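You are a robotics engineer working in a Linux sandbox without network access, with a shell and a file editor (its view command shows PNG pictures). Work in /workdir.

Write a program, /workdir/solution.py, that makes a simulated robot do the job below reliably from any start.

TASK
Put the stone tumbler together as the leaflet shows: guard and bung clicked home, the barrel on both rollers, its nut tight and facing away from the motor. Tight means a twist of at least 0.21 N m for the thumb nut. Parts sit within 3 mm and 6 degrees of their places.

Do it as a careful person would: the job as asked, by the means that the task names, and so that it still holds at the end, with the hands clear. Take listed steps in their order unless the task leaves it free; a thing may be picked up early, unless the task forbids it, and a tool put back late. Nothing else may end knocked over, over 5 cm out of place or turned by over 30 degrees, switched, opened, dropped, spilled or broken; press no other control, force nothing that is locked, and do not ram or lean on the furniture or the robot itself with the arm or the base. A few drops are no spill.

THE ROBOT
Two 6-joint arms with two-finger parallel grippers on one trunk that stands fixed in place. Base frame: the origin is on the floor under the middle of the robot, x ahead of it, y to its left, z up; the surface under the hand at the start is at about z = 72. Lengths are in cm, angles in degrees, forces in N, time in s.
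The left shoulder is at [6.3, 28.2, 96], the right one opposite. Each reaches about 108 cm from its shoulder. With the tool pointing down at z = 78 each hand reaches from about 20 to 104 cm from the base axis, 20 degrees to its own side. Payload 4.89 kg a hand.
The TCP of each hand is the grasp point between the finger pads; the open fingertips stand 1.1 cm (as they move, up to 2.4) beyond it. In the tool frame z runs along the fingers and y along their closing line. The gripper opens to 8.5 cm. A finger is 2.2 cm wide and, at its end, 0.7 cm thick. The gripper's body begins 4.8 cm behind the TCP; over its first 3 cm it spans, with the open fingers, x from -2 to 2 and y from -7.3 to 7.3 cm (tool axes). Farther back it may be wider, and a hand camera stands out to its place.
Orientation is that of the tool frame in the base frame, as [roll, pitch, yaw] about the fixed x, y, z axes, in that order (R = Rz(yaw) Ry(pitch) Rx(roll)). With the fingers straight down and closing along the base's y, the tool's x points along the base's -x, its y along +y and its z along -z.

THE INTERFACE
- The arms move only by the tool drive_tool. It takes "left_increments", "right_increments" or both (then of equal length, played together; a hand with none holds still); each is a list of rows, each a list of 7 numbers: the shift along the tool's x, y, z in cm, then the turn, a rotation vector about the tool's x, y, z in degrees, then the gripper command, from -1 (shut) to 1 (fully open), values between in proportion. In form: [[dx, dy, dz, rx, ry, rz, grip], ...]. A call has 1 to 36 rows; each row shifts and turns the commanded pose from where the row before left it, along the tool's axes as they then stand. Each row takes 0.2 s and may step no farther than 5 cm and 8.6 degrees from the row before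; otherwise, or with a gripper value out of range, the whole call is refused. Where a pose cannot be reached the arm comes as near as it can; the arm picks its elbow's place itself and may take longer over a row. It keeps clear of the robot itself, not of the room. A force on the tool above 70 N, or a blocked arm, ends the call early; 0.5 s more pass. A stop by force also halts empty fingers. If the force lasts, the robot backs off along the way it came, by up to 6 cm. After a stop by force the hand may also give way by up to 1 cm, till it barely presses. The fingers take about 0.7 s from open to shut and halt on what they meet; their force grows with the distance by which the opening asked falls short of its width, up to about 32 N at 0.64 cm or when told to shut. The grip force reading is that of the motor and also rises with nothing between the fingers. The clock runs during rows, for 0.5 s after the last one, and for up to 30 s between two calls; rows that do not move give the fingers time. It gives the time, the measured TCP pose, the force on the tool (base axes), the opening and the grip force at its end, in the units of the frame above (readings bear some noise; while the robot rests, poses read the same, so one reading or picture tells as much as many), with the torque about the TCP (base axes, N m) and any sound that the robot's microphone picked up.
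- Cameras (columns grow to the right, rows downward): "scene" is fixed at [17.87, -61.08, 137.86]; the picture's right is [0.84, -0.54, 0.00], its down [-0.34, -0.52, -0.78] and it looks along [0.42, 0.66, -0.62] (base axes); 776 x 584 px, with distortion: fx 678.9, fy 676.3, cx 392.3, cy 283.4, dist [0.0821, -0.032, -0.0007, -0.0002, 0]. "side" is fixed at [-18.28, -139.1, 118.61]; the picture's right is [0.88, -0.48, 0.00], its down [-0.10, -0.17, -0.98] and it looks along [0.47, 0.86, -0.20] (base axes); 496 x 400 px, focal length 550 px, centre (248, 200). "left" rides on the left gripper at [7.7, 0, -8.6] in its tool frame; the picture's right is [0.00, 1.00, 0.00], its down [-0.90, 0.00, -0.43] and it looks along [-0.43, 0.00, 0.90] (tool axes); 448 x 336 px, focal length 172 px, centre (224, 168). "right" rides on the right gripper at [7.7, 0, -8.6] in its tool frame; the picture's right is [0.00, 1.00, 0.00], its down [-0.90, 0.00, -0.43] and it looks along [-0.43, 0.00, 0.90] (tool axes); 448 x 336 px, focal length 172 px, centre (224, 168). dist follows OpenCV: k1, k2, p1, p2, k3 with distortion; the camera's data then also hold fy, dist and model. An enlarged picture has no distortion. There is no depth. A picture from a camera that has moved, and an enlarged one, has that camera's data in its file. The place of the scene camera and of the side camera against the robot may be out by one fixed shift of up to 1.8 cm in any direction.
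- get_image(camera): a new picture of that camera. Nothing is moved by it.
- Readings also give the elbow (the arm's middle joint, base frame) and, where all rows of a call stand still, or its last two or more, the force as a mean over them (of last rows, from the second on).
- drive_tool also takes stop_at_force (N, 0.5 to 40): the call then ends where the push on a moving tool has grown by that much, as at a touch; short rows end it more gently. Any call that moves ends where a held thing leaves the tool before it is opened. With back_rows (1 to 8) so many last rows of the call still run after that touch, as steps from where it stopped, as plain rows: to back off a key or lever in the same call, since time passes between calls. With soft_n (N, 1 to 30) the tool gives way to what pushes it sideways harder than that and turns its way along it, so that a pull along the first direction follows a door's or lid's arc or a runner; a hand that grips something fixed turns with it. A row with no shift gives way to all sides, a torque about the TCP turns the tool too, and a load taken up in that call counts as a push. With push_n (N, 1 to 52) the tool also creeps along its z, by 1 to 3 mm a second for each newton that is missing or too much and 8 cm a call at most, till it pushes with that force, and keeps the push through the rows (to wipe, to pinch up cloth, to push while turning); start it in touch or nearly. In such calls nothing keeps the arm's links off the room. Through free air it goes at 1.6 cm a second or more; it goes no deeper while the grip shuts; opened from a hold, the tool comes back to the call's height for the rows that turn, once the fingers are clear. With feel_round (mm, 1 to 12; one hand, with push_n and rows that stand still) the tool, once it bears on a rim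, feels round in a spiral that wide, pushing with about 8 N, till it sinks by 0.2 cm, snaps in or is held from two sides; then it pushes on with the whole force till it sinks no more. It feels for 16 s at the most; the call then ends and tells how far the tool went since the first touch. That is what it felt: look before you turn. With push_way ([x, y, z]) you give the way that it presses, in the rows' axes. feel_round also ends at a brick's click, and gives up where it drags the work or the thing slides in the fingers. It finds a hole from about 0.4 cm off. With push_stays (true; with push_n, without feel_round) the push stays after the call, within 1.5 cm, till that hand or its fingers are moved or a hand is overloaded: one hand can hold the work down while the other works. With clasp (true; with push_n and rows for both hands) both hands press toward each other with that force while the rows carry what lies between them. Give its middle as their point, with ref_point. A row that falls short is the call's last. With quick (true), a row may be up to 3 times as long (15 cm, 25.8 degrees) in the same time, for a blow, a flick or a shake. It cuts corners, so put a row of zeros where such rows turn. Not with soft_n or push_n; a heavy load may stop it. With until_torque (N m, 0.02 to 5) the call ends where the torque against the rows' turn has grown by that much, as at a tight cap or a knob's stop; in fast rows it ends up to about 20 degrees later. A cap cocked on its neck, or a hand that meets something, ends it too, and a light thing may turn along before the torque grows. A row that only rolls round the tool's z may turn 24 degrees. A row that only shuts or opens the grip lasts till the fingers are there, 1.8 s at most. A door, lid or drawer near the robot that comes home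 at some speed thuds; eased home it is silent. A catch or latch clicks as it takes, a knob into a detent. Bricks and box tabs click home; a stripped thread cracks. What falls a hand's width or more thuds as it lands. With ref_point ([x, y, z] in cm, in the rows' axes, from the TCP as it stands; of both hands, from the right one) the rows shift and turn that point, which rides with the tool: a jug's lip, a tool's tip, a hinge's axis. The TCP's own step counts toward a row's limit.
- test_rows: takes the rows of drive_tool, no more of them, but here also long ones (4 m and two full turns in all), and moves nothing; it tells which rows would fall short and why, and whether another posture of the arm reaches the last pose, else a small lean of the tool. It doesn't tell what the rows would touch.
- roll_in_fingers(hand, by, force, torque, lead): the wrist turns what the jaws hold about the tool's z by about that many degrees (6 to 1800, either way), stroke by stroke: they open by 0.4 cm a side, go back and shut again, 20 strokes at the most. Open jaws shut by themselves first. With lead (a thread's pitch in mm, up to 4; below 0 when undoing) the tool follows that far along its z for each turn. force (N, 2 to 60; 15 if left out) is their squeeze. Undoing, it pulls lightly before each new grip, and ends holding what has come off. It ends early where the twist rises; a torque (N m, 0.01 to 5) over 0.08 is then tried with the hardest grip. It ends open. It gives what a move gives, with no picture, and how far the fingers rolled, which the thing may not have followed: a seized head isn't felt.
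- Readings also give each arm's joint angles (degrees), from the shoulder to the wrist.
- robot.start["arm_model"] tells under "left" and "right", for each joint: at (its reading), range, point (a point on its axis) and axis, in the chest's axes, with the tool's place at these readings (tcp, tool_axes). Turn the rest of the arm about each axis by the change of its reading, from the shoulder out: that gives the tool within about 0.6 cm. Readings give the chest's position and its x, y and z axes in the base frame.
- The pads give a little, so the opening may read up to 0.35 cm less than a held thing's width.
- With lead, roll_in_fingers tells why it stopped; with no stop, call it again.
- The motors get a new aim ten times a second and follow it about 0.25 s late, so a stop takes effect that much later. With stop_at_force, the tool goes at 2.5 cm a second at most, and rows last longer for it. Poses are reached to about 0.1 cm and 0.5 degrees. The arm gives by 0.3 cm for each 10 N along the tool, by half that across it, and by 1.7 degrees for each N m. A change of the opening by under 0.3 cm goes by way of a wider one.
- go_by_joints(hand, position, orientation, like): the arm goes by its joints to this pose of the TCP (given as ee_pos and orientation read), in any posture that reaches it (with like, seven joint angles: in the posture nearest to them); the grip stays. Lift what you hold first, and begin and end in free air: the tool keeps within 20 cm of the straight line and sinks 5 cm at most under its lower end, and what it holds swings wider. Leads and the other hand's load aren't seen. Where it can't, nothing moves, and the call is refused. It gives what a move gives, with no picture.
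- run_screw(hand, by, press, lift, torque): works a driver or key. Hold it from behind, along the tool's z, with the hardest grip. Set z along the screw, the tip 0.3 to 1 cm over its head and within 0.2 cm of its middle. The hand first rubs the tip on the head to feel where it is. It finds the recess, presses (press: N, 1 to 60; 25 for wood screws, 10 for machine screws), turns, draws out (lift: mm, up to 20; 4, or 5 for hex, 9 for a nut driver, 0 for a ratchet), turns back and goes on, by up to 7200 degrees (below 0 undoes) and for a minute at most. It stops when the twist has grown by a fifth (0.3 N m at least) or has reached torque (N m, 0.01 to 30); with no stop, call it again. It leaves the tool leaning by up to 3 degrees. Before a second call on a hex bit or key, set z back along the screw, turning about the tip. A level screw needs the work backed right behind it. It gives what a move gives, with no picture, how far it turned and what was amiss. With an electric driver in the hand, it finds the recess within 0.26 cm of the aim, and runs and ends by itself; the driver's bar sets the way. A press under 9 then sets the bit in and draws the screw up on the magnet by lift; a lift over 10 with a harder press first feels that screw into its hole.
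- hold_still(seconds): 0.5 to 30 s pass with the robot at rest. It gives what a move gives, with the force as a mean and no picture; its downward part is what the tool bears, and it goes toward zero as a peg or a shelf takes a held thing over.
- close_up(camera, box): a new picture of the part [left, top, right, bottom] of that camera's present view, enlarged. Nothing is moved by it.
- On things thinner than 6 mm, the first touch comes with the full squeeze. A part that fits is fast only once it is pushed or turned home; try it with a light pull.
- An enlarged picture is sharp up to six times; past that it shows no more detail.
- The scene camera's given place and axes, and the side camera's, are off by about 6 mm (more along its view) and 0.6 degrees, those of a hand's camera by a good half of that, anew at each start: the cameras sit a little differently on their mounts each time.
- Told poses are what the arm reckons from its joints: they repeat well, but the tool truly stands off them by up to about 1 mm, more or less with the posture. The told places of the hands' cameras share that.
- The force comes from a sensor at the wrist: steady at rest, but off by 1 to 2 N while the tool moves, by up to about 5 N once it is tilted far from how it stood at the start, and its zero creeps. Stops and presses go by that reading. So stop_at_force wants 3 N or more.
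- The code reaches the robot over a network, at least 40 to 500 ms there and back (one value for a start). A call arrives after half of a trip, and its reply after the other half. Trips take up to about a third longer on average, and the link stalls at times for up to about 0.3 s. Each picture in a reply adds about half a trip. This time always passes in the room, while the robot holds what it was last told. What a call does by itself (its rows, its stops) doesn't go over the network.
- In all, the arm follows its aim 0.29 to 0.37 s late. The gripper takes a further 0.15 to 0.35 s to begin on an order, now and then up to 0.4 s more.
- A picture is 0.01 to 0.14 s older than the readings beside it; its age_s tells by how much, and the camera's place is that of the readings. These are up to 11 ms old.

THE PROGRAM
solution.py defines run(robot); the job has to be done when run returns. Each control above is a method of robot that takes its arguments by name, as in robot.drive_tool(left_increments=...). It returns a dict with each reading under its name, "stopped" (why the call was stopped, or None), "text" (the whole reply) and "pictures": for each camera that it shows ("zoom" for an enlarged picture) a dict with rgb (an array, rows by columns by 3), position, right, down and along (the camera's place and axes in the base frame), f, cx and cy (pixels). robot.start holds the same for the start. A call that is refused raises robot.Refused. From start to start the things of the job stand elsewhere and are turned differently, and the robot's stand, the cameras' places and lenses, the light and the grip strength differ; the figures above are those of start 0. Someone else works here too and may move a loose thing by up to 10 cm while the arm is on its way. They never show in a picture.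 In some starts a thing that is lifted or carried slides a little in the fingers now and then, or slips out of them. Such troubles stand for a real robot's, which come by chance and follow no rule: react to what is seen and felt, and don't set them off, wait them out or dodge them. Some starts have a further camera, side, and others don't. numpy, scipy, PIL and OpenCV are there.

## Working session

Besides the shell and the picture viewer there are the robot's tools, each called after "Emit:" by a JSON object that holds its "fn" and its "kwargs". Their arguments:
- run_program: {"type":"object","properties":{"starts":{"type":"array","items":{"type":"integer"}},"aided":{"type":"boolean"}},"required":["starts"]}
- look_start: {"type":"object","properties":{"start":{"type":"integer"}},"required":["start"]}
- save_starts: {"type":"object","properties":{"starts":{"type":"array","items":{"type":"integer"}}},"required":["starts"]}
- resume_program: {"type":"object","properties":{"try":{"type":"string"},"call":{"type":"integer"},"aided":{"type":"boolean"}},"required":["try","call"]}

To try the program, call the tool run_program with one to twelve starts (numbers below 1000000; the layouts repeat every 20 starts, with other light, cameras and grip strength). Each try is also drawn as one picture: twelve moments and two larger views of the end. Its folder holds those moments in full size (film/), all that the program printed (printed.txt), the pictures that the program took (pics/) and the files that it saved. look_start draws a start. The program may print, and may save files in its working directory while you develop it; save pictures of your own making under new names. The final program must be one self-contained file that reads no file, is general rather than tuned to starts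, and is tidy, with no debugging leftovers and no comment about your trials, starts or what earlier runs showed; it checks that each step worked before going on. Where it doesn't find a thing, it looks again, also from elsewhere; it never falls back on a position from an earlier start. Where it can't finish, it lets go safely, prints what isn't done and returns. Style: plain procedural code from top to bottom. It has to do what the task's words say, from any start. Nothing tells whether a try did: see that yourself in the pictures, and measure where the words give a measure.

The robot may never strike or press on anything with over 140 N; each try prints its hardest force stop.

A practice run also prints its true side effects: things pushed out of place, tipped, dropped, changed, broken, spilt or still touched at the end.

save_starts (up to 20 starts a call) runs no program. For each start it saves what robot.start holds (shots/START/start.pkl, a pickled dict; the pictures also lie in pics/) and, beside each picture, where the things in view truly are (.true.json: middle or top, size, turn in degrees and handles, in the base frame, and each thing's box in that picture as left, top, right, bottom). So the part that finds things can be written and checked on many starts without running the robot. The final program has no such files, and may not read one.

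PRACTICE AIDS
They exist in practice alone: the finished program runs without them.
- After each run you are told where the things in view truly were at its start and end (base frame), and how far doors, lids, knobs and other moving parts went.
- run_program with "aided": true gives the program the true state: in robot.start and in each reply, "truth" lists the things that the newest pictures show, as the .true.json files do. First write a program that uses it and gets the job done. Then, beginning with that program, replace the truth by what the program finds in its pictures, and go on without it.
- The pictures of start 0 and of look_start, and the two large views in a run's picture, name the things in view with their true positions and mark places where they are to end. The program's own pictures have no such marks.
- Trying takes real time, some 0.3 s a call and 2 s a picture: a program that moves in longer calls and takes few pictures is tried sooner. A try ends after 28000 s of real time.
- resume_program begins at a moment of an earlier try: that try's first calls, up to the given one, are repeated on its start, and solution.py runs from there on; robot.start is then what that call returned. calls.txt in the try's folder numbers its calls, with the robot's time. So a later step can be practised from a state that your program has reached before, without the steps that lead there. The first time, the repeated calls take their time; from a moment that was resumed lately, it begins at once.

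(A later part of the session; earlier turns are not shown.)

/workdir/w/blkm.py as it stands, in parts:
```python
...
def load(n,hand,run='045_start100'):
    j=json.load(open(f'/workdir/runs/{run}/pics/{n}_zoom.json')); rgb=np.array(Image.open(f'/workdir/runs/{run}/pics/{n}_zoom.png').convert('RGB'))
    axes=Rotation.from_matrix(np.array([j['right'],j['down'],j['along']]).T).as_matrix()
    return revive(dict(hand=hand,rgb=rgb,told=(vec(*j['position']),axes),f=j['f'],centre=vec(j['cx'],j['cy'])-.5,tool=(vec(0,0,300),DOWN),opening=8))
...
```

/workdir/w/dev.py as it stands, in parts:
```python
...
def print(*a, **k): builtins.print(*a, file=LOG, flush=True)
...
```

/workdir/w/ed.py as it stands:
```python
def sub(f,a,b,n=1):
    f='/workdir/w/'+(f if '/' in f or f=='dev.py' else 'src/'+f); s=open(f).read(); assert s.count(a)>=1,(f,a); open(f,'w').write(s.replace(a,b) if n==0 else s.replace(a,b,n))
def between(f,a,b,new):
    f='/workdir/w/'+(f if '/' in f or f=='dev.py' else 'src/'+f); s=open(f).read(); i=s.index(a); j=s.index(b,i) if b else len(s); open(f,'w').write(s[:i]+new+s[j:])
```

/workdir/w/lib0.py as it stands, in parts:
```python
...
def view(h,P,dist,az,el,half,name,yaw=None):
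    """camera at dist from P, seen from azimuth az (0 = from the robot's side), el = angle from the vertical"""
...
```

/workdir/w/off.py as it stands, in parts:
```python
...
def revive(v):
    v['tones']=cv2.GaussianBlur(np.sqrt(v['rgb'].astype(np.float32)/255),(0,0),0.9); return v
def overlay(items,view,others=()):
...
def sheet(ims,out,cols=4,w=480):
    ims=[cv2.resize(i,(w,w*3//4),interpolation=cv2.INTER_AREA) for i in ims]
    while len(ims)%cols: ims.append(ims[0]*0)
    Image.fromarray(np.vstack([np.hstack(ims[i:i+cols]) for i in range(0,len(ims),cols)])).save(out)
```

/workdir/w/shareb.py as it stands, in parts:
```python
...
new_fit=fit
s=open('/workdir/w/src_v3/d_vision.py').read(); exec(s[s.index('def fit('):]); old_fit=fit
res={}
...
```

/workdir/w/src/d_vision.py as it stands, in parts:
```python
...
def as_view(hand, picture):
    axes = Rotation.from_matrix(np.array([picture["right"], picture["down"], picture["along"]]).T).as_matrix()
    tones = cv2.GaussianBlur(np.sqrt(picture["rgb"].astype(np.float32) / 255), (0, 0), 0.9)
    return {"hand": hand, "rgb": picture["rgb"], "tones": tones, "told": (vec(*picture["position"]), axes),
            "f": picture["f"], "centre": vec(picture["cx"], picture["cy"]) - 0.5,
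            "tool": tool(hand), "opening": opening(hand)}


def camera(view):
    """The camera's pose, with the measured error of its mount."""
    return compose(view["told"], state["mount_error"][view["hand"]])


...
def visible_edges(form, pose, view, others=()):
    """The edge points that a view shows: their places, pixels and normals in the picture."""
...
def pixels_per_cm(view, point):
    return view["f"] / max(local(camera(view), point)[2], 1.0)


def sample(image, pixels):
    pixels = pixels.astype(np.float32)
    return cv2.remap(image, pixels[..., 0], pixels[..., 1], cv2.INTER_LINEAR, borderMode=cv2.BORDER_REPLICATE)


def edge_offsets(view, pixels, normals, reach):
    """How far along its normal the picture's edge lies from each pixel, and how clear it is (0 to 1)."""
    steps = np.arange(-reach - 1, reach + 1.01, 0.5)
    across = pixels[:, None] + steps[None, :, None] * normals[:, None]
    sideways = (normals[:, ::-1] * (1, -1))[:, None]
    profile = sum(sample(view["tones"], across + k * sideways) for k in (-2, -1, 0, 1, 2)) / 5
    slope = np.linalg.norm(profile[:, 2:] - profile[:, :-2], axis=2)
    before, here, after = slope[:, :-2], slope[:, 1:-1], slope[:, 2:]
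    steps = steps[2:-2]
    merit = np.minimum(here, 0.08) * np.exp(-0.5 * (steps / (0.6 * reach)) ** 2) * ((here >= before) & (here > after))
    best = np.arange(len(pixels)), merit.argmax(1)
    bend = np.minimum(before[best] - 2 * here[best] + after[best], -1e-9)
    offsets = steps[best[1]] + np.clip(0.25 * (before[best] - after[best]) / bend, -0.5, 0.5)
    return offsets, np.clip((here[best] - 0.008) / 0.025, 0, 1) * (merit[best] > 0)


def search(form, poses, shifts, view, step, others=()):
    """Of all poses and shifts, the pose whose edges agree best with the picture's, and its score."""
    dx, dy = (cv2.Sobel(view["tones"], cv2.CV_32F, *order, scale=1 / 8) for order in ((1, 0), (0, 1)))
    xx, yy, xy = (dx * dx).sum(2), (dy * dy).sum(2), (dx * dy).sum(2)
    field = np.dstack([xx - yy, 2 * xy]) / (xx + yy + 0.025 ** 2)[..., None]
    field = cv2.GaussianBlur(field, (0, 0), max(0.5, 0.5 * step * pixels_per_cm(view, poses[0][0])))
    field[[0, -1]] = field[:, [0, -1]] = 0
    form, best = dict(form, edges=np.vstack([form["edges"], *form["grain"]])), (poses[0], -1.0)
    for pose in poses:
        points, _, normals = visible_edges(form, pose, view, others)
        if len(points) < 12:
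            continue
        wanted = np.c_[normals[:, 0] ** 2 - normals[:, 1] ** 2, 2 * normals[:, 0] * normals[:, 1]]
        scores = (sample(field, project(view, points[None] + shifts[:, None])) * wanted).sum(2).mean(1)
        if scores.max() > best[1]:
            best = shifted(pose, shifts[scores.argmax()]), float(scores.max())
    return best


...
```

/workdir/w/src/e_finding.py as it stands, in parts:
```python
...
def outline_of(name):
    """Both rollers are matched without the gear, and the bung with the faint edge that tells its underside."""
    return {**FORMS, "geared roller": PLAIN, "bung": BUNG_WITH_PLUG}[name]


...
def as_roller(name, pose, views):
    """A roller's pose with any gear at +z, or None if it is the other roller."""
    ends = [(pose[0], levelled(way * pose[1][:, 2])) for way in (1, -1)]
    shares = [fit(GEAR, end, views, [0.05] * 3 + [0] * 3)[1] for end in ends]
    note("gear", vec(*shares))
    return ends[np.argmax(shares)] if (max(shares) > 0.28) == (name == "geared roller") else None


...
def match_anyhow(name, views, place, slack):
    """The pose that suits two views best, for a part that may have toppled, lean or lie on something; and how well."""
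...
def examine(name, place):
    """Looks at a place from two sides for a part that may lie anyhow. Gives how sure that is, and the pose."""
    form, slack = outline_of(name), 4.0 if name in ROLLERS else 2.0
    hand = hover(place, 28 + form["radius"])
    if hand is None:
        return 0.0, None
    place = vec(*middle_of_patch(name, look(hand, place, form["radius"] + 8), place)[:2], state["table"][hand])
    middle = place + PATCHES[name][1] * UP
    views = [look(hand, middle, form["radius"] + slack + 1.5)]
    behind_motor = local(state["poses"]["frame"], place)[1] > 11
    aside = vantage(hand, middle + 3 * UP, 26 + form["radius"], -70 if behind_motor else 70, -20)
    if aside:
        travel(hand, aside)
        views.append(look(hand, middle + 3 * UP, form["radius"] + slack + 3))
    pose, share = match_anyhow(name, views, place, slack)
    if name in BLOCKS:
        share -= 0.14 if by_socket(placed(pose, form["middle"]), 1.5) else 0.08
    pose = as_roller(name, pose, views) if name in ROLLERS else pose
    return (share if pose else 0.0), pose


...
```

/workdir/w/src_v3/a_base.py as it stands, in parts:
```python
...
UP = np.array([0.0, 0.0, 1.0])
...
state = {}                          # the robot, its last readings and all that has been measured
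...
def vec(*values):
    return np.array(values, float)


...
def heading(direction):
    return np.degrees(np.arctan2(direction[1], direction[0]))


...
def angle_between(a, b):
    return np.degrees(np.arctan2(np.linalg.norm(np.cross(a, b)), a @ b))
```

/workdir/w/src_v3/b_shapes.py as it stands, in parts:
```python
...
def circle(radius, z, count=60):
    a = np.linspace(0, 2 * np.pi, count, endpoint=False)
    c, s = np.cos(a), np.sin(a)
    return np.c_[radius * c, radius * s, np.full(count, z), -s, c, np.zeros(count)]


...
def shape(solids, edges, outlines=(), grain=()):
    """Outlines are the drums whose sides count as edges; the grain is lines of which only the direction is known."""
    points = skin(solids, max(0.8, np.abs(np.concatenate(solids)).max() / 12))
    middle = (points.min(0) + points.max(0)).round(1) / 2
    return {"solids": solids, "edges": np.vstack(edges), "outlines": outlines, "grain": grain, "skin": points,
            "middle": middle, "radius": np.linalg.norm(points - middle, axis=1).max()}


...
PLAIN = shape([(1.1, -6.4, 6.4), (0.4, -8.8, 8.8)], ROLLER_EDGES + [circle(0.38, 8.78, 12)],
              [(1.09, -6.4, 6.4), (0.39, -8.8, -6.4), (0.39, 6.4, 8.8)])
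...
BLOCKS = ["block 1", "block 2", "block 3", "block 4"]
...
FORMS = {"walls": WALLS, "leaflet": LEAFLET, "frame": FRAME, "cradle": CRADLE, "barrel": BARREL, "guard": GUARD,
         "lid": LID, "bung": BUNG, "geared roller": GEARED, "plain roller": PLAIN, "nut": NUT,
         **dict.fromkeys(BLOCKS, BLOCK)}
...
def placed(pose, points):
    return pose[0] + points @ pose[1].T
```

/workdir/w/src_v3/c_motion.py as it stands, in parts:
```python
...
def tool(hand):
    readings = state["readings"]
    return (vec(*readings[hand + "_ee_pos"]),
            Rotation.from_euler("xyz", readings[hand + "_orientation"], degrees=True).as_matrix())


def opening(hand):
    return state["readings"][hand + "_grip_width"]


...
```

```bash
cd /workdir; cat w/anyd.py; cat w/off.py; ls runs/048_start206 | head -30; ls runs/048_start206/ov | sed -n '1,200p' | grep -i "anyhow\|second" | head -40; cat w/src/b_shapes.py | sed -n '1,200p'
```

```text
"""offline: rerun match_anyhow on saved two-view cases of the given parts"""
exec(open('/workdir/w/off.py').read())
import os
from multiprocessing import Pool
def note(*a,**k): pass
cases=[]
for f in sorted(glob.glob('/workdir/runs/0[34][0-9]*/ov/*.pkl')):
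    n=int(f.split('_')[-1][:-4]); g=f[:f.rindex('_')]+f'_{n+1}.pkl'
    if not os.path.exists(g): continue
    d=pickle.load(open(f,'rb'))
    if d['items'][0]=='anyhow' and d['items'][1] in sys.argv[1:]: cases.append((f,g))
def one(c):
    d,e=(pickle.load(open(x,'rb')) for x in c); state.update(d['state']); name=d['items'][1]
    vs=[revive(d['view']),revive(e['view'])]; mid=placed(d['pose'],FORMS[name]['middle'])
    place=vec(*middle_of_patch(name,vs[0],vec(*mid[:2],72))[:2],72.1)
    pose,share=match_anyhow(name,vs,place,2.0)
    return f"{c[0][14:-4]} {name} old z {mid[2]:.1f} {float(d['items'][3]):.0f} {d['items'][4]} new z {placed(pose,FORMS[name]['middle'])[2]:.1f} {angle_between(pose[1][:,2],UP):.0f} {share:.2f}"
cv2.setNumThreads(1)
with Pool(2) as p:
    for l in p.imap(one,cases): print(l)
import glob, pickle, sys
for _f in sorted(glob.glob('/workdir/w/src/*.py')): exec(compile(open(_f).read(),_f,'exec'))
from PIL import Image
np.set_printoptions(precision=3,suppress=True,linewidth=200)
def note(*a,**k): print(*a)
def revive(v):
    v['tones']=cv2.GaussianBlur(np.sqrt(v['rgb'].astype(np.float32)/255),(0,0),0.9); return v
def overlay(items,view,others=()):
    im=cv2.resize(view['rgb'],None,fx=1.5,fy=1.5,interpolation=cv2.INTER_CUBIC)
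    for form,pose in items:
        pts,px,n=visible_edges(form,pose,view,others)
        if not len(px): continue
        off,cl=edge_offsets(view,px,n,4)
        for q,o,c in zip(px,off,cl):
            cv2.circle(im,tuple(np.round(((q+.5)*1.5-.5)*8).astype(int)),10,(0,255,0) if c>.3 and abs(o)<1.2 else (255,0,255),-1,cv2.LINE_AA,3)
    return im
def sheet(ims,out,cols=4,w=480):
    ims=[cv2.resize(i,(w,w*3//4),interpolation=cv2.INTER_AREA) for i in ims]
    while len(ims)%cols: ims.append(ims[0]*0)
    Image.fromarray(np.vstack([np.hstack(ims[i:i+cols]) for i in range(0,len(ims),cols)])).save(out)
calls.txt
ck_block1.pkl
ck_block2.pkl
ck_block3.pkl
ck_block4.pkl
ck_gearedroller.pkl
ck_guard.pkl
ck_plainroller.pkl
ck_survey.pkl
film
film.png
log.txt
ov
pics
printed.txt
solution.py


# ---------------------------------------------------------------- shapes
# A shape has solids, which hide and block things, and edges, which show in pictures.
# A solid is a box (x0, x1, y0, y1, z0, z1) or a drum about z (radius, z0, z1).
# An edge is a set of rows (point, direction).

def line(a, b, count=10):
    a, b = vec(*a), vec(*b)
    steps = np.linspace(0.12, 0.88, count)[:, None]
    return np.hstack([a + steps * (b - a), np.tile((b - a) / np.linalg.norm(b - a), (count, 1))])


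def loop(corners, count=10):
    return np.vstack([line(a, b, count) for a, b in zip(corners, corners[1:] + corners[:1])])


def rectangle(x0, x1, y0, y1, z, count=10):
    return loop([(x0, y0, z), (x1, y0, z), (x1, y1, z), (x0, y1, z)], count)


def uprights(x0, x1, y0, y1, z0, z1, count=10):
    return np.vstack([line((x, y, z0), (x, y, z1), count) for x in (x0, x1) for y in (y0, y1)])


def circle(radius, z, count=60):
    a = np.linspace(0, 2 * np.pi, count, endpoint=False)
    c, s = np.cos(a), np.sin(a)
    return np.c_[radius * c, radius * s, np.full(count, z), -s, c, np.zeros(count)]


def skin(solids, step):
    """Points on the surfaces of solids."""
    points = []
    for solid in solids:
        spans = [np.linspace(a, b, 2 + int((b - a) / step)) for a, b in zip(solid[-2::-2], solid[::-2])][::-1]
        if len(solid) == 6:
            cells = np.stack(np.meshgrid(*spans), -1).reshape(-1, 3)
            points.append(cells[((cells == solid[0::2]) | (cells == solid[1::2])).any(1)])
        else:
            points += [circle(solid[0], z, 4 + int(6 * solid[0] / step))[:, :3] for z in spans[0]]
    return np.vstack(points)


def shape(solids, edges, outlines=(), grain=()):
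    """Outlines are the drums whose sides count as edges; the grain is lines of which only the direction is known."""
    points = skin(solids, max(0.8, np.abs(np.concatenate(solids)).max() / 12))
    middle = (points.min(0) + points.max(0)).round(1) / 2
    return {"solids": solids, "edges": np.vstack(edges), "outlines": outlines, "grain": grain, "skin": points,
            "middle": middle, "radius": np.linalg.norm(points - middle, axis=1).max()}


# The frame's axes: from the middle of its underside, x across it and y toward the motor.
SOCKETS = [(3.2, 3.25), (-3.2, 3.25), (3.2, -11.75), (-3.2, -11.75)]
RIM_Z, SOCKET_FLOOR_Z, DECK_Z = 4.3, 3.6, 3.0
ROLLER_Y, ROLLER_Z = -4.25, 5.5
BARREL_Y, BARREL_Z = 0.75, 10.1

FRAME = shape(
    [(-7, 7, -14.25, 14.25, 0, DECK_Z), (-6, 6, 8, 14, DECK_Z, 9.5)],
    [rectangle(x - a, x + a, y - b, y + b, RIM_Z, count)
     for x, y in SOCKETS for a, b, count in ((1.545, 1.145, 12), (1.26, 0.87, 5))])

BLOCK_PROFILE = [(-1.2, 0), (1.2, 0), (1.2, 2.65), (0.65, 2.65), (0.46, 2.3), (0.46, 1.53),
                 (-0.46, 1.53), (-0.46, 2.3), (-0.65, 2.65), (-1.2, 2.65)]
BLOCK = shape(
    [(-1.2, 1.2, -0.8, 0.8, 0, 1.53), (0.46, 1.2, -0.8, 0.8, 0, 2.3), (-1.2, -0.46, -0.8, 0.8, 0, 2.3),
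     (0.65, 1.2, -0.8, 0.8, 0, 2.65), (-1.2, -0.65, -0.8, 0.8, 0, 2.65)],
    [line((a[0], y, a[1]), (b[0], y, b[1]), 2 + int(6 * np.hypot(a[0] - b[0], a[1] - b[1])))
     for y in (-0.8, 0.8) for a, b in zip(BLOCK_PROFILE, BLOCK_PROFILE[1:] + BLOCK_PROFILE[:1])]
    + [line((x, -0.8, z), (x, 0.8, z)) for x, z in BLOCK_PROFILE if z != 2.3])

# The guard is open toward +y; its wall at -y has a slot for the shaft.
GUARD = shape(
    [(-3.1, 3.1, -1.45, 1.45, 4.7, 4.95), (-3.1, -2.85, -1.45, 1.45, 0, 4.95), (2.85, 3.1, -1.45, 1.45, 0, 4.95),
     (-3.1, 3.1, -1.45, -1.15, 0, 4.95), (-0.8, 0.8, -1.31, 0.79, 4.95, 6.5)],
    [rectangle(-3.1, 3.1, -1.45, 1.45, 4.95, 14), uprights(-3.1, 3.1, -1.45, 1.45, 0, 4.95),
     rectangle(-0.8, 0.8, -1.31, 0.79, 6.5, 7),
     line((-3.1, -1.45, 0), (-1.4, -1.45, 0), 5), line((-0.22, -1.45, 0), (3.1, -1.45, 0), 8)]
    + [line((x, -1.45, 0), (x, 1.45, 0), 8) for x in (-3.1, 3.1)]
    + [line((x, -1.45, 0), (x, -1.45, 3.2), 8) for x in (-1.4, -0.22)])

ROLLER_EDGES = [circle(1.09, 6.41, 30), circle(1.09, -6.41, 30), circle(0.38, -8.78, 12)]
PLAIN = shape([(1.1, -6.4, 6.4), (0.4, -8.8, 8.8)], ROLLER_EDGES + [circle(0.38, 8.78, 12)],
              [(1.09, -6.4, 6.4), (0.39, -8.8, -6.4), (0.39, 6.4, 8.8)])
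GEARED = shape([(1.1, -6.4, 6.4), (0.4, -8.8, 11), (1.8, 10, 10.8)],
               ROLLER_EDGES + [circle(1.8, 10, 24), circle(1.8, 10.8, 24)],
               [(1.09, -6.4, 6.4), (0.39, -8.8, -6.4), (0.39, 6.4, 10)])
GEAR = shape(GEARED["solids"], [circle(1.8, 10, 36), circle(1.8, 10.8, 36)])

BARREL = shape([(4.49, 0, 8.78), (3.89, 8.78, 10)],
               [circle(4.49, 0), circle(4.49, 8.78), circle(3.89, 10), circle(3.6, 10)],
               [(4.49, 0, 8.78), (3.89, 8.78, 10)])
BUNG = shape([(3.42, 0, 0.8), (3.88, 0.8, 1.1), (0.9, 1.1, 2.17), (0.4, 2.17, 3.5)],
             [circle(3.88, 0.8), circle(3.88, 1.1, 90), circle(0.9, 2.17, 30)], [(0.38, 2.3, 3.5)])
BUNG_WITH_PLUG = dict(BUNG, edges=np.vstack([BUNG["edges"], circle(3.55, 0.2, 70)]))
LID = shape([(4.245, 0, 1.2), (1.78, 1.2, 2.5)],
            [circle(4.245, 0), circle(3.95, 0), circle(4.245, 1.2, 90), circle(1.78, 2.5, 40), circle(0.46, 2.5, 24)],
            [(1.78, 1.2, 2.5)])
NUT = shape([(1.05, 0, 0.3), (1.44, 0.3, 1.58)],
            [circle(1.05, 0, 36), circle(0.445, 0, 24), circle(1.44, 0.3, 41), circle(1.44, 1.58, 61), circle(0.445, 1.58, 30)],
            [(1.48, 0.3, 1.58)], [line((x, y, 0.3), (x, y, 1.58), 4) for x, y in circle(1.445, 0, 20)[:, :2]])

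# The cradle holds the rollers this far off the table.
CRADLE_LIFT = 1.37
CRADLE = shape([(-5.5, 5.5, -5.5, 5.5, 0, 0.8), (-5.5, 5.5, 4, 5.5, 0, 2.4), (-5.5, 5.5, -5.5, -4, 0, 2.4)],
               [rectangle(-5.5, 5.5, -5.5, 5.5, 0.8)])
# The leaflet's axes: from the middle of its front edge on the table, z up its leaning face and x into the stand.
LEAFLET_LEAN = 27.0
LEAFLET = shape([(0, 17.5, -21, 21, 0, 12), (0, 14.5, -21, 21, 12, 18), (0, 10, -21, 21, 18, 24), (0, 5, -21, 21, 24, 30)],
                [line((0, -25, 0), (0, 25, 0), 40), line((0, -21, 0), (0, -21, 12), 20), line((0, 21, 0), (0, 21, 12), 20)])

# The walls' axes: from the far left corner of the table.
WALLS = shape([(0, 30, -120, 0, 0, 90), (-130, 0, 0, 30, 0, 90)], [line((0, 0, 0), (0, -120, 0))])

BLOCKS = ["block 1", "block 2", "block 3", "block 4"]
ROLLERS = ["geared roller", "plain roller"]
FORMS = {"walls": WALLS, "leaflet": LEAFLET, "frame": FRAME, "cradle": CRADLE, "barrel": BARREL, "guard": GUARD,
         "lid": LID, "bung": BUNG, "geared roller": GEARED, "plain roller": PLAIN, "nut": NUT,
         **dict.fromkeys(BLOCKS, BLOCK)}
PARTS = list(FORMS)[4:]

# Where the parts end, in the frame's axes.
LYING = turn(z=90) @ turn(y=90)
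PLACES = {**{name: (vec(x, y, SOCKET_FLOOR_Z), EYE) for name, (x, y) in zip(BLOCKS, SOCKETS)},
          "geared roller": (vec(-3.2, ROLLER_Y, ROLLER_Z), LYING), "plain roller": (vec(3.2, ROLLER_Y, ROLLER_Z), LYING),
          "guard": (vec(-2.42, 6.42, DECK_Z), EYE),
          **{name: (vec(0, BARREL_Y - along, BARREL_Z), turn(x=90))
             for name, along in (("barrel", 0), ("bung", 9.2), ("lid", 9.5), ("nut", 12.0))}}


def fingertip(opening):
    """How far the fingertips stand beyond the TCP at an opening."""
    return np.sqrt(5.75 ** 2 - (opening / 2 - 0.55) ** 2) - 3.3


def finger_solids(opening):
    """Pads, their backs, knuckles and links, in the tool's axes."""
    w, tip = opening / 2, fingertip(opening)
    one = [(-1.1, 1.1, w, w + 0.7, tip - 3.8, tip), (-0.8, 0.8, w, w + 1.35, tip - 3.8, tip - 0.6),
           (-1.4, 1.4, w, w + 2.4, tip - 4.6, tip - 3.8), (-1.5, 1.5, w, w + 3.4, tip - 6, tip - 4.4),
           (-2, 2, min(w, 1.2), 5 + 0.6 * w, tip - 8, tip - 6), (-2, 2, 0, 6.4 + 0.3 * w, tip - 11.5, -5.6)]
    return one + [(x0, x1, -y1, -y0, z0, z1) for x0, x1, y0, y1, z0, z1 in one]


@cache
def hand_skin(opening):
    """Points on the fingers, the gripper, its camera and the wrist, in the tool's axes."""
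    fingers = finger_solids(opening)
    return np.vstack([skin(fingers[0:4] + fingers[6:10], 0.6),
                      skin(fingers[4:6] + fingers[10:12] + [(4, 10.5, -3, 3, -13, -6.2), (5, -28, -9)], 1.5)])


def hidden(solids, points, eye, margin=0.03):
    """Which of the points the solids, shrunk by the margin, hide from the eye."""
    ray = eye - points
    ray = np.where(abs(ray) < 1e-9, 1e-9, ray)
    covered = np.zeros(len(points), bool)
    for solid in solids:
        if len(solid) == 6:
            a = (vec(*solid[0::2]) + margin - points) / ray
            b = (vec(*solid[1::2]) - margin - points) / ray
            enter, leave = np.minimum(a, b).max(1), np.maximum(a, b).min(1)
        else:
            radius, z0, z1 = solid
            a, b = (z0 + margin - points[:, 2]) / ray[:, 2], (z1 - margin - points[:, 2]) / ray[:, 2]
            pace = (ray[:, :2] ** 2).sum(1)
            nearest = -(points[:, :2] * ray[:, :2]).sum(1) / pace
            miss = ((points[:, :2] + nearest[:, None] * ray[:, :2]) ** 2).sum(1)
            half = np.sqrt(np.maximum((radius - margin) ** 2 - miss, 0) / pace)
            enter = np.maximum(np.minimum(a, b), nearest - half)
            leave = np.minimum(np.maximum(a, b), nearest + half)
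        covered |= np.maximum(enter, 0) < np.minimum(leave, 1)
    return covered


def distance_to(solids, points):
    """Each point's distance from the nearest solid, below zero inside."""
    nearest = np.full(len(points), np.inf)
    for solid in solids:
        if len(solid) == 6:
            gaps = np.maximum(vec(*solid[0::2]) - points, points - vec(*solid[1::2]))
        else:
            gaps = np.c_[np.hypot(points[:, 0], points[:, 1]) - solid[0],
                         np.maximum(solid[1] - points[:, 2], points[:, 2] - solid[2])]
        nearest = np.minimum(nearest, np.linalg.norm(np.maximum(gaps, 0), axis=1) + np.minimum(gaps.max(1), 0))
    return nearest


def local(pose, points):
    return (points - pose[0]) @ pose[1]


def placed(pose, points):
    return pose[0] + points @ pose[1].T
```

```bash
cd /workdir; ls runs/048_start206/ov | wc -l; ls runs/048_start206/ov | sed -n '150,200p' | tr '\n' ' '; cat w/build.sh; cat w/dev*.py 2>/dev/null | head -120
```

```text
404
1398_195.pkl 1400_196.jpg 1400_196.pkl 1420_197.jpg 1420_197.pkl 1426_198.jpg 1426_198.pkl 1426_199.jpg 1426_199.pkl 1435_200.jpg 1435_200.pkl 1435_201.jpg 1435_201.pkl 144_16.jpg 144_16.pkl 144_17.jpg 144_17.pkl 149_18.jpg 149_18.pkl 151_19.jpg 151_19.pkl 161_20.jpg 161_20.pkl 161_21.jpg 161_21.pkl 166_22.jpg 166_22.pkl 168_23.jpg 168_23.pkl 196_24.jpg 196_24.pkl 196_25.jpg 196_25.pkl 202_26.jpg 202_26.pkl 204_27.jpg 204_27.pkl 219_28.jpg 219_28.pkl 220_29.jpg 220_29.pkl 234_30.jpg 234_30.pkl 234_31.jpg 234_31.pkl 239_32.jpg 239_32.pkl 241_33.jpg 241_33.pkl 261_34.jpg 261_34.pkl #!/bin/bash
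# usage: build.sh [resume_run after] [until]
cd /workdir
python - "$@" <<'P'
import sys,json,pickle
a=sys.argv[1:]; c={}
if len(a)>=2:
    c=dict(resume=a[0],after=a[1]); print('resume call',pickle.load(open(f"runs/{a[0]}/ck_{a[1].replace(' ','')}.pkl",'rb'))[0]); a=a[2:]
if a: c['script' if a[0].endswith('.py') else 'until']=a[0]
json.dump(c,open('w/cfg.json','w'))
P
cat w/src/*.py w/dev.py > solution.py; python -m pyflakes solution.py 2>/dev/null | head; python -m py_compile solution.py


# ---- development only
import sys, pickle, os, json, traceback, time
np.set_printoptions(precision=2, suppress=True, linewidth=200)
CFG = json.load(open('/workdir/w/cfg.json'))
T0 = time.time(); SHOWN = []; TRUE = {}
import builtins
LOG = open('log.txt', 'w')
def print(*a, **k): builtins.print(*a, file=LOG, flush=True)
def note(*items, show=None):
    out = [f"{i:.2f}" if isinstance(i, float) else str(i).replace('\n', ' | ') for i in items]
    if show:
        form, pose, view = show
        im = cv2.resize(view['rgb'], None, fx=1.5, fy=1.5, interpolation=cv2.INTER_CUBIC)
        pts, px, n = visible_edges(form, pose, view)
        if len(px):
            off, cl = edge_offsets(view, px, n, 4)
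            for q, o, c in zip(px, off, cl):
                cv2.circle(im, tuple(np.round(((q + .5) * 1.5 - .5) * 8).astype(int)), 10, (0, 255, 0) if c > .3 and abs(o) < 1.5 else (255, 0, 255), -1, cv2.LINE_AA, 3)
        os.makedirs('ov', exist_ok=True)
        tag = f"{state['robot'].count:03d}_{len(SHOWN)}"; SHOWN.append(tag)
        cv2.imwrite(f'ov/{tag}.jpg', im[..., ::-1])
        pickle.dump(dict(view={k: v for k, v in view.items() if k != 'tones'}, pose=pose, items=out,
                         state={k: v for k, v in state.items() if k in ('poses', 'held', 'mount_error', 'table_tint', 'frame', 'mount', 'table_edge')}), open(f'ov/{tag}.pkl', 'wb'))
    print(f"[{state['robot'].count}]", *out, flush=True)
NAMES = {'tumbler barrel': 'barrel', 'geared roller': 'geared roller', 'plain roller': 'plain roller', 'rubber bung': 'bung', 'barrel lid': 'lid', 'thumb nut': 'nut', 'gear guard': 'guard', 'tumbler frame': 'frame', 'bearing block': 'block', 'roller cradle': 'cradle'}
def watch(r):
    if TRUE.get('lines', 0) > 150: raise SystemError('too many surprises')
    """aided runs: report what the truth says when it differs from the program's belief"""
    if 'right_ee_pos' not in r or 'poses' not in state: return
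    T = [t for t in r.get('truth', []) if t['name'] in NAMES]
    tools = {h: (vec(*r[h + '_ee_pos']), Rotation.from_euler('xyz', r[h + '_orientation'], degrees=True).as_matrix()) for h in HANDS}
    fr = [t for t in T if t['name'] == 'tumbler frame']
    if fr:
        new = vec(*fr[0]['centre'][:2], 72), turn(z=wrapped(fr[0]['yaw'] + 90, 180))
        if 'F' not in TRUE or np.linalg.norm(new[0] - TRUE['F'][0]) > .15: print(f"[{state['robot'].count}]      FRAME", fr[0]['centre'], fr[0]['yaw'])
        TRUE['F'] = new
    ys = {NAMES[t['name']]: round(float(local(TRUE['F'], vec(*t['centre']))[1] + (3.15 if 'gear' in t['name'] else 4.25)), 2) for t in T * ('F' in TRUE) if t['name'] in ('tumbler barrel', 'geared roller', 'plain roller') and t['centre'][2] > 77.3 and t['tilt'] > 80 and t['centre'][2] < 82.3}
    if 'barrel' in ys and any(abs(TRUE.get('y' + n, 9) - y) > .06 for n, y in ys.items()):
        TRUE.update({'y' + n: y for n, y in ys.items()}); print(f"[{state['robot'].count}]      AXIAL", ys)
    for name in state['poses']:
        c = [t for t in T if name.startswith(NAMES[t['name']])]
        if not c or (name in state.get('fitted', []) + ['frame'] and state['readings'].get('left_grip_width', 0) < 6.6 and state['grip']['left'] == -1 and 'left' not in state['held']) or (name.startswith('block') and len(c) < 4 and not any(n == name for n, _ in state['held'].values())): continue
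        hand = [h for h, (n, _) in state['held'].items() if n == name]
        pose = compose(tools[hand[0]], state['held'][hand[0]][1]) if hand else state['poses'][name]
        mid = placed(pose, FORMS[name]['middle'])
        t = min(c, key=lambda t: np.linalg.norm(t['centre'] - mid)); d = t['centre'] - mid
        if hand: d = d @ tools[hand[0]][1]
        tilt = angle_between(pose[1][:, 2], UP)
        last = TRUE.get(name, (np.zeros(3), 0))
        if np.linalg.norm(d - last[0]) > (0.3 if hand else 0.9) or abs(t['tilt'] - tilt - last[1]) > 3.5:
            print(f"[{state['robot'].count}]      TRUTH {name} {'in hand' if hand else ''} off {d} at {t['centre']} yaw {t['yaw']} tilt {t['tilt']} (believed {tilt:.0f})")
            TRUE['lines'] = TRUE.get('lines', 0) + 1; TRUE[name] = d, t['tilt'] - tilt
class Proxy:
    def __init__(self, robot, count): self.robot, self.count, self.start, self.Refused = robot, count, robot.start, robot.Refused
    def __getattr__(self, name):
        def call(**k):
            r = getattr(self.robot, name)(**k); self.count += 1
            if name not in ('close_up', 'get_image', 'test_rows') and any(not l.startswith(('clock', 'left', 'right', 'chest')) and 'changed by as much as was asked' not in l for l in r['text'].split('\n') if l):
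                print(f"[{self.count}]   {name}:", str(r.get('stopped'))[:90], [l[:200] for l in r['text'].split('\n') if not l.startswith(('clock', 'left', 'right', 'chest', 'stopped in'))])
            if name == 'test_rows' and 'every row' not in r['text']: print('   test_rows:', r['text'][:110])
            watch(r)
            return r
        return call
def save(name):
    pickle.dump((state['robot'].count, {k: v for k, v in state.items() if k != 'robot'}), open(f'ck_{name.replace(" ", "")}.pkl', 'wb'))
    print(f"== {name} done at call {state['robot'].count}, clock {state['readings']['clock']} real {time.time() - T0:.0f}", flush=True)
real_run, real_attempt, real_survey, real_begin = run, attempt, survey, begin
HEAD = lambda r: int(not open(f'/workdir/runs/{r}/calls.txt').read().startswith('1 '))
class Enough(BaseException): pass
DROPPED = set(); real_drive = drive; STEP = [None]
def drive(hand, rows, **options):
    """dev: lets each listed part fall once, early in its carry"""
    name = state['held'].get(hand, (None,))[0]
    if name in CFG.get('drop', []) and name == STEP[0] and name not in DROPPED and len(rows) > 14 and not options and sys._getframe(3).f_code.co_name != 'set_down' and (name not in CFG.get('late', []) or state['level']):
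        DROPPED.add(name); rng = np.random.default_rng(abs(int(state['poses']['frame'][0][0] * 100)) + len(DROPPED))
        n = min(len(rows) - 5, int(rng.integers(4, 15))); g = state['grip'][hand]
        inc = [[*map(float, r), g] for r in rows[:n + 4]]
        for r in inc[n:]: r[6] = float(np.clip((opening(hand) + 1.2) / 4.25 - 1, -1, 1))
        state['grip'][hand] = inc[-1][6]
        try: take_readings(state['robot'].drive_tool(**{hand + '_increments': inc}))
        except Trouble: pass
        state['held'].pop(hand, None); real_drive(hand, still(5))
        print('DROP', name, 'at', tool(hand)[0]); raise Trouble('dropped')
    return real_drive(hand, rows, **options)
def begin(robot):
    for run_, after, call, name in CFG.get('redo', []):
        if abs(float(open(f'/workdir/runs/{run_}/calls.txt').read().split('\n')[call - 1 + HEAD(run_)].split()[1]) - robot.start['clock']) < .3:
            CFG.update(resume=run_, after=after, until=name, call=call, last=CFG.get("last", name)); print('REDO', run_, name)
    if CFG.get('resume'):
        count, saved = pickle.load(open(f"/workdir/runs/{CFG['resume']}/ck_{CFG['after'].replace(' ', '')}.pkl", 'rb'))
        names = ['survey'] + list(STEPS)
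        state.update(dict(fitted=names[1:names.index(CFG['after']) + 1], missed=[], steadying=False, level=False), **saved); state['robot'] = Proxy(robot, CFG.get('call', count))
        if 'call' in CFG: state.update(readings=robot.start, parked=set(), held={}, grip={h: min(1, robot.start[h + '_grip_width'] / 4.25 - 1) for h in HANDS}, **CFG.get('set', {}))
    else:
        real_begin(Proxy(robot, 0))
def survey():
    if not CFG.get('resume'):
        real_survey(); save('survey')
    if CFG.get('script'):
        exec(open(CFG['script']).read(), globals()); raise Enough
def attempt(name, step):
    if name in state['fitted']: return
    STEP[0] = name
    if name == 'nut' and CFG.get('drop'): step = lambda name: (fetch(name, ['right']), go_level(ahead(shifted(level_tool(on_barrel(name)[0]), 0.3 * UP), -11)), measure_held('right'))
    if 'call' in CFG and name == CFG['until']:
        def step(name, real=step, first=[]):
            if not first: first.append(1); raise Trouble('redo')
            real(name)
    try: real_attempt(name, step)
    except Trouble:
        if not CFG.get('drop') or name not in BLOCKS + ROLLERS + ['guard', 'lid']: raise
        print('GAVE UP', name); raise
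    save(name)
    if name == CFG.get("last", CFG.get("until")): raise Enough
def run(robot):
    try:
        real_run(robot)
    except Enough:
```

```bash
cd /workdir; cat > w/cross.py <<'E'
exec(open('/workdir/w/off.py').read())
def note(*a,**k): pass
R='/workdir/runs/048_start206/ov/'
ims=[]
for c in sys.argv[1:] or ('562','569','576','583','590','672','679','686'):
    f,g=sorted(glob.glob(R+c+'_*.pkl'),key=lambda f:int(f.split('_')[-1][:-4]))[:2]
    d,e=(pickle.load(open(x,'rb')) for x in (f,g)); state.update(d['state']); name='plain roller'
    state['fitted']=BLOCKS+['geared roller']
    vs=[revive(d['view']),revive(e['view'])]
    v=vs[0]; eye,ax=camera(v); ray=ax@np.r_[(vec(*v['rgb'].shape[1::-1])/2-v['centre'])/v['f'],1]
    place=eye+ray*(74.5-eye[2])/ray[2]; place[2]=72.1
    pose,share=match_anyhow(name,vs,place,4.0)
    print(c,place,placed(pose,FORMS[name]['middle']),heading(pose[1][:,2]),angle_between(pose[1][:,2],UP),share, as_roller(name,pose,vs) is not None)
    ims+=[overlay([(PLAIN,pose)],v) for v in vs]
sheet(ims,'/workdir/w/m1.png',4,400)
E
time python w/cross.py
```

```text
562 [57.827 11.385 72.1  ] [53.814  7.794 73.2  ] 90.13001687341496 89.99999999999999 0.9230769230769231 False
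569 [57.844 11.349 72.1  ] [53.284  7.247 77.641] 90.16313477701134 90.69891196721193 0.8533333333333334 False
576 [57.695 11.651 72.1  ] [53.678  7.704 74.89 ] 92.27653893274629 76.43192321846932 0.9493670886075949 False
583 [57.819 10.811 72.1  ] [53.29   7.188 77.501] 90.31979064937681 88.95774608542499 0.8241469816272966 False
590 [57.988 12.131 72.1  ] [53.439  7.56  76.2  ] 90.08158888184822 89.99999999999999 0.9155844155844156 False
672 [57.829 11.5   72.1  ] [53.831  7.52  73.2  ] 90.8111706958981 89.99999999999997 0.9166666666666666 True
679 [57.844 11.626 72.1  ] [53.317  7.245 77.538] 90.29046629170996 89.45857868563836 0.8983739837398373 False
686 [57.725 11.761 72.1  ] [53.314  7.276 77.453] 90.19025927088708 89.96153832668074 0.8983739837398373 False
real	1m7.873s
user	0m54.132s
sys	0m13.225s
```

View /workdir/w/m1.png

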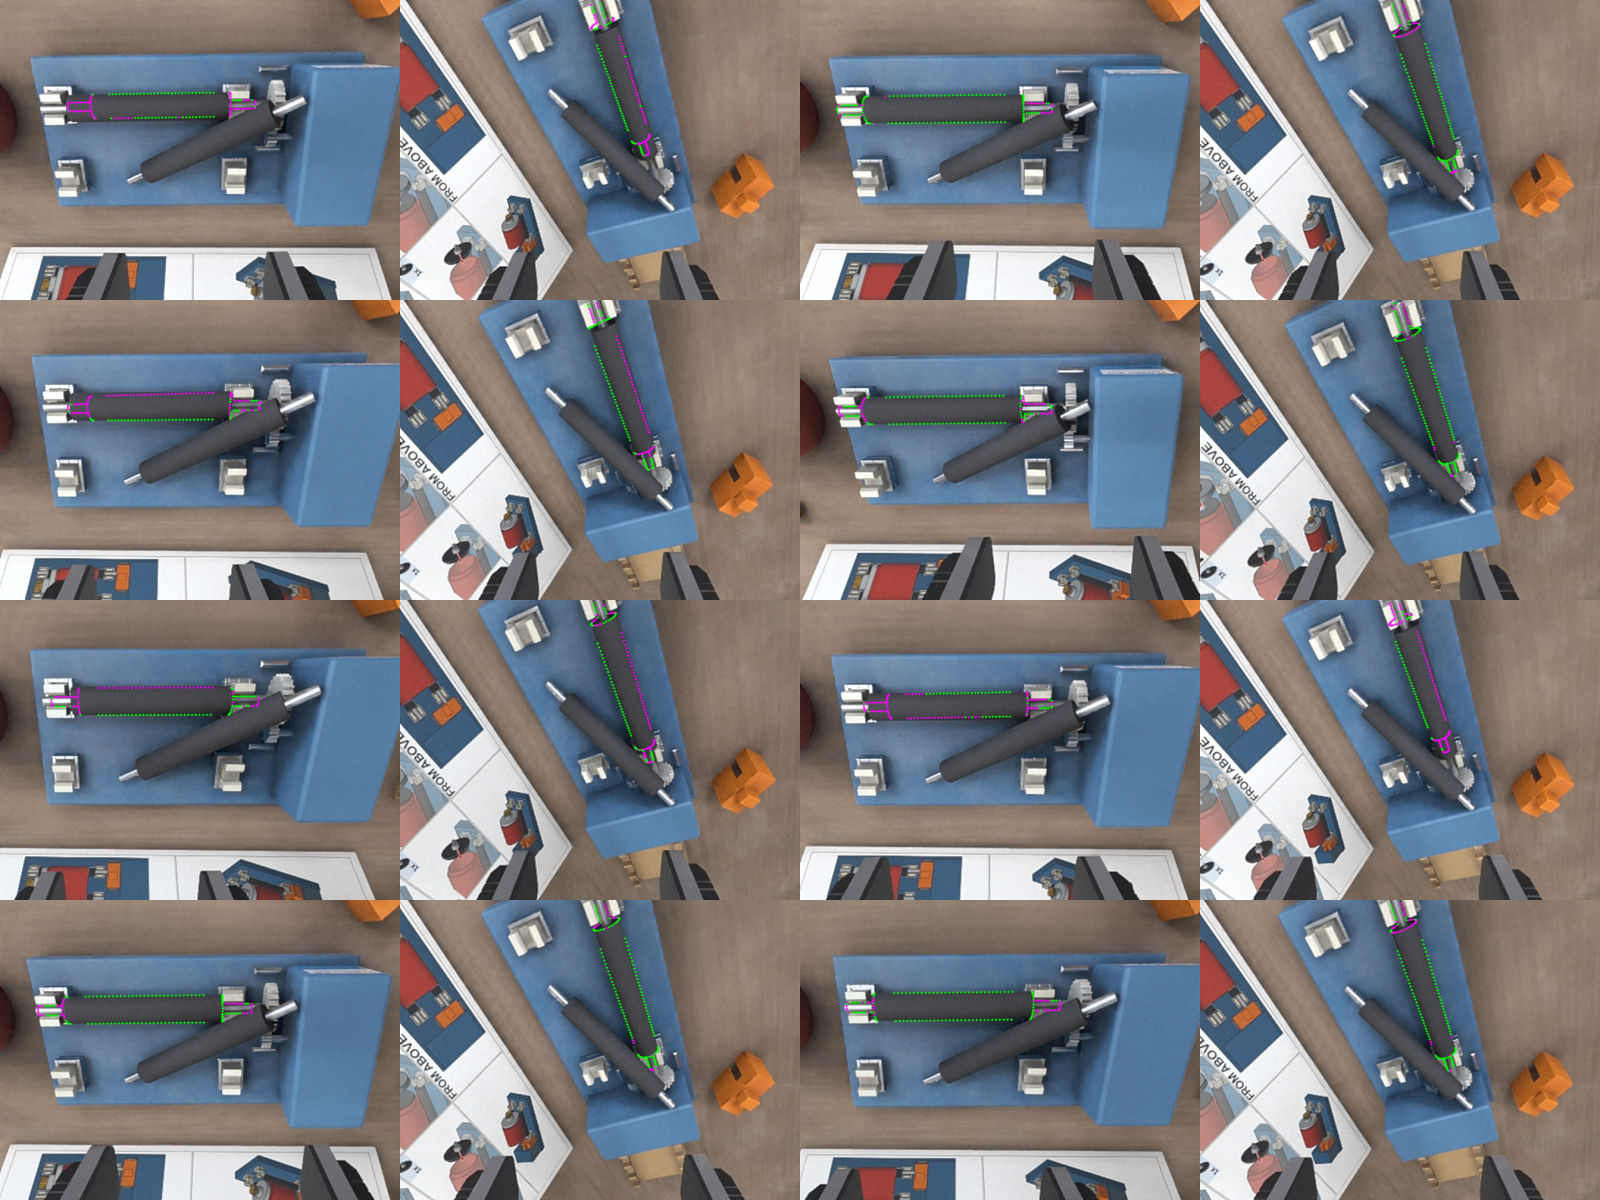

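```bash
cd /workdir/w; cat > e1.py <<'E'
exec(open('ed.py').read())
sub('d_vision.py','''            "tool": tool(hand), "opening": opening(hand)}
''','''            "tool": tool(hand), "opening": opening(hand), "worth": np.ones(tones.shape[:2], np.float32)}
''')
sub('d_vision.py','''def sample(image, pixels):''','''def discounting(view, names):
    """The view with the edges of these known things made worthless."""
    worth = view["worth"].copy()
    for name in names:
        for point, pixel, _ in zip(*visible_edges(FORMS[name], state["poses"][name], view)):
            cv2.circle(worth, pixel.round().astype(int).tolist(), round(0.3 * pixels_per_cm(view, point)), 0, -1)
    return dict(view, worth=worth)


def sample(image, pixels):''')
sub('d_vision.py','''    return offsets, np.clip((here[best] - 0.008) / 0.025, 0, 1) * (merit[best] > 0)''',
'''    return offsets, np.clip((here[best] - 0.008) / 0.025, 0, 1) * (merit[best] > 0) * sample(view["worth"], pixels[None])[0]''')
sub('d_vision.py','''    field = np.dstack([xx - yy, 2 * xy]) / (xx + yy + 0.025 ** 2)[..., None]''',
'''    field = np.dstack([xx - yy, 2 * xy]) * (view["worth"] / (xx + yy + 0.025 ** 2))[..., None]''')
sub('e_finding.py','''    pose, share = match_anyhow(name, views, place, slack)
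''','''    views = [discounting(view, [twin for twin in state["fitted"] if outline_of(twin) is form]) for view in views]
    pose, share = match_anyhow(name, views, place, slack)
''')
E
python e1.py; sed -i "s/(0,0),0.9); return v/(0,0),0.9); v['worth']=np.ones(v['rgb'].shape[:2],np.float32); return v/" off.py
sed -i "s/vs=\[revive(d\['view'\]),revive(e\['view'\])\]$/vs=[discounting(revive(x['view']),['geared roller']) for x in (d,e)]/" cross.py; cd ..; time python w/cross.py
```

```text
562 [57.827 11.385 72.1  ] [56.386 11.757 78.271] 119.79270776900287 70.89530234926495 0.6911262798634812 True
569 [57.844 11.349 72.1  ] [56.37  11.765 78.333] 119.87398331142477 70.77052862403076 0.7041522491349481 True
576 [57.695 11.651 72.1  ] [56.381 11.76  78.291] 119.67590462933103 70.86802558765864 0.6919014084507042 True
583 [57.819 10.811 72.1  ] [56.343 11.743 78.315] 119.78823690016891 70.8601070791198 0.7094594594594594 True
590 [57.988 12.131 72.1  ] [56.357 11.755 78.351] 119.82147889633832 70.8364914570038 0.7210401891252954 True
672 [57.829 11.5   72.1  ] [56.365 11.745 78.366] 119.88726213967895 70.471023709395 0.6821305841924399 True
679 [57.844 11.626 72.1  ] [56.379 11.746 78.374] 119.86093909966158 70.72168877542384 0.6983050847457627 True
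686 [57.725 11.761 72.1  ] [56.393 11.786 78.222] 119.51753011894549 71.61194964257112 0.708185053380783 True
real	0m39.108s
user	0m34.634s
sys	0m6.131s
```

View /workdir/w/m1.png

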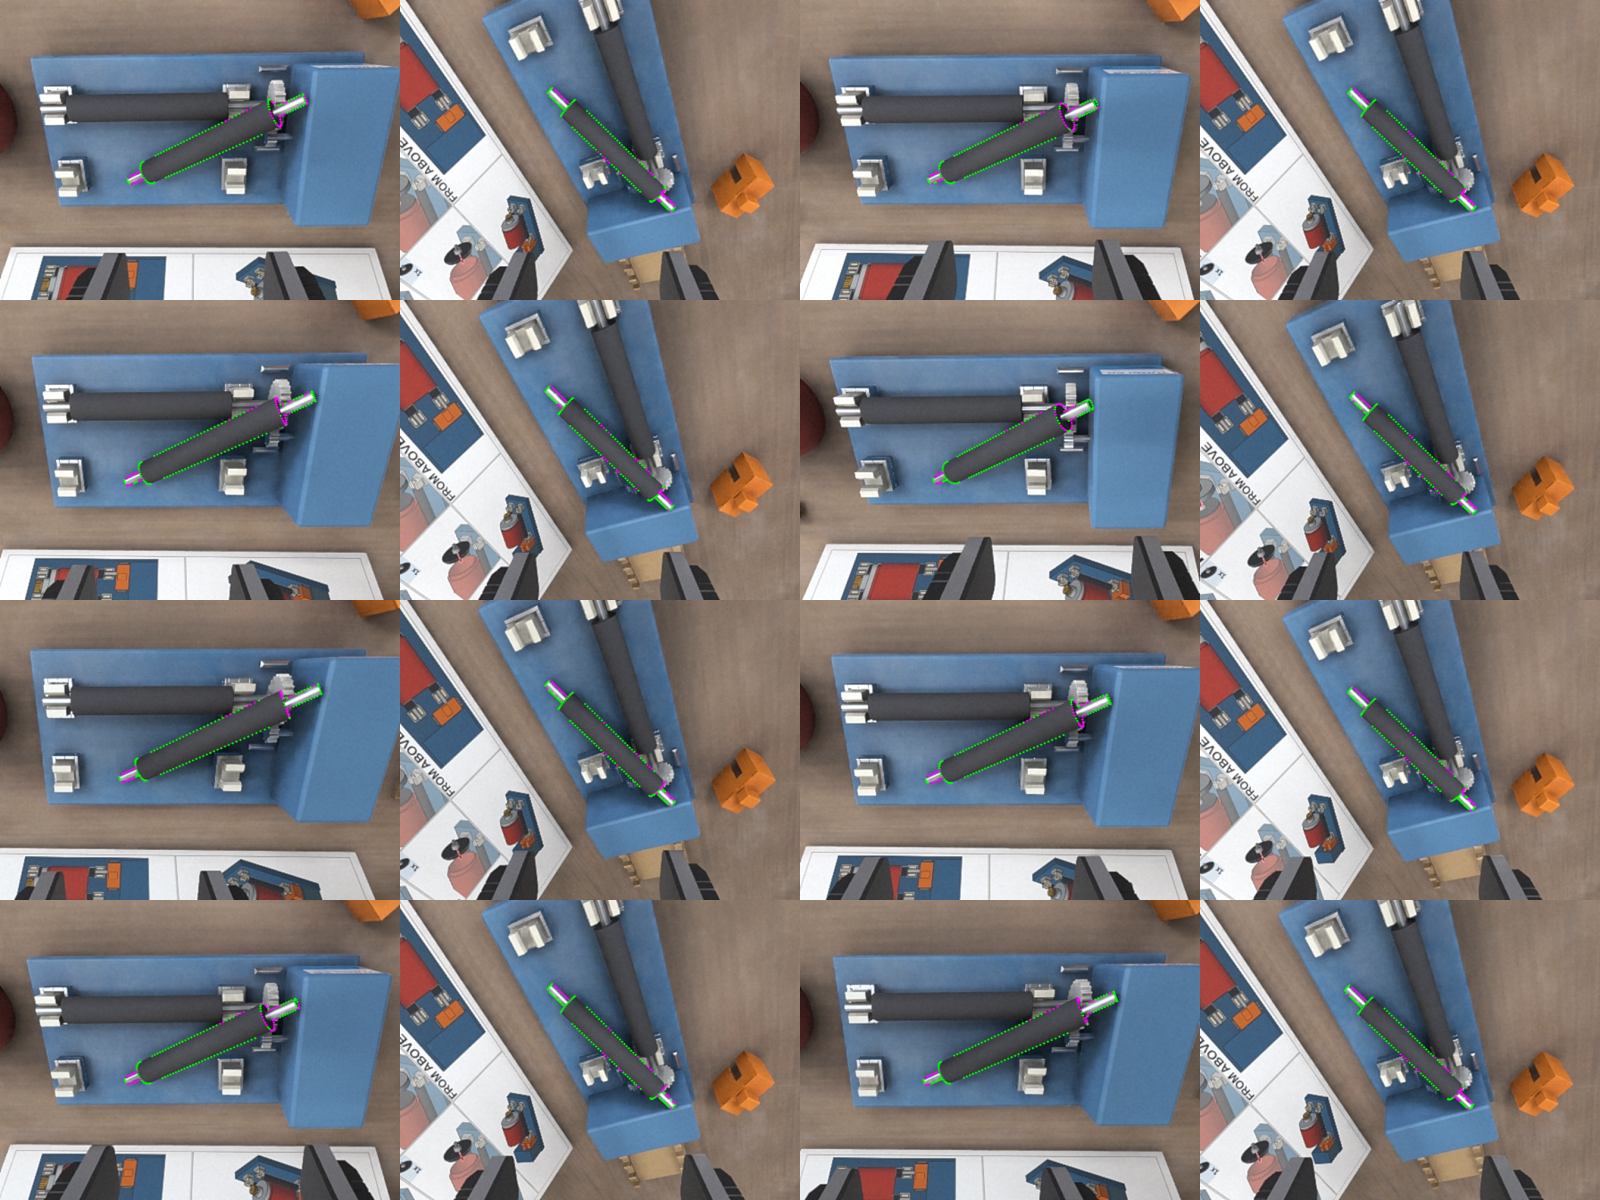

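```bash
cd /workdir; python w/final.py && cp solution.py w/final_v4.py && rm -rf w/src_v4 && cp -r w/src w/src_v4 && python -m pyflakes solution.py; wc -l solution.py; grep -n "note(\|open(\|cfg" solution.py | head
```

```text
1733 lines; longest 130
1732 solution.py
python3.13: No module named pyflakes
```

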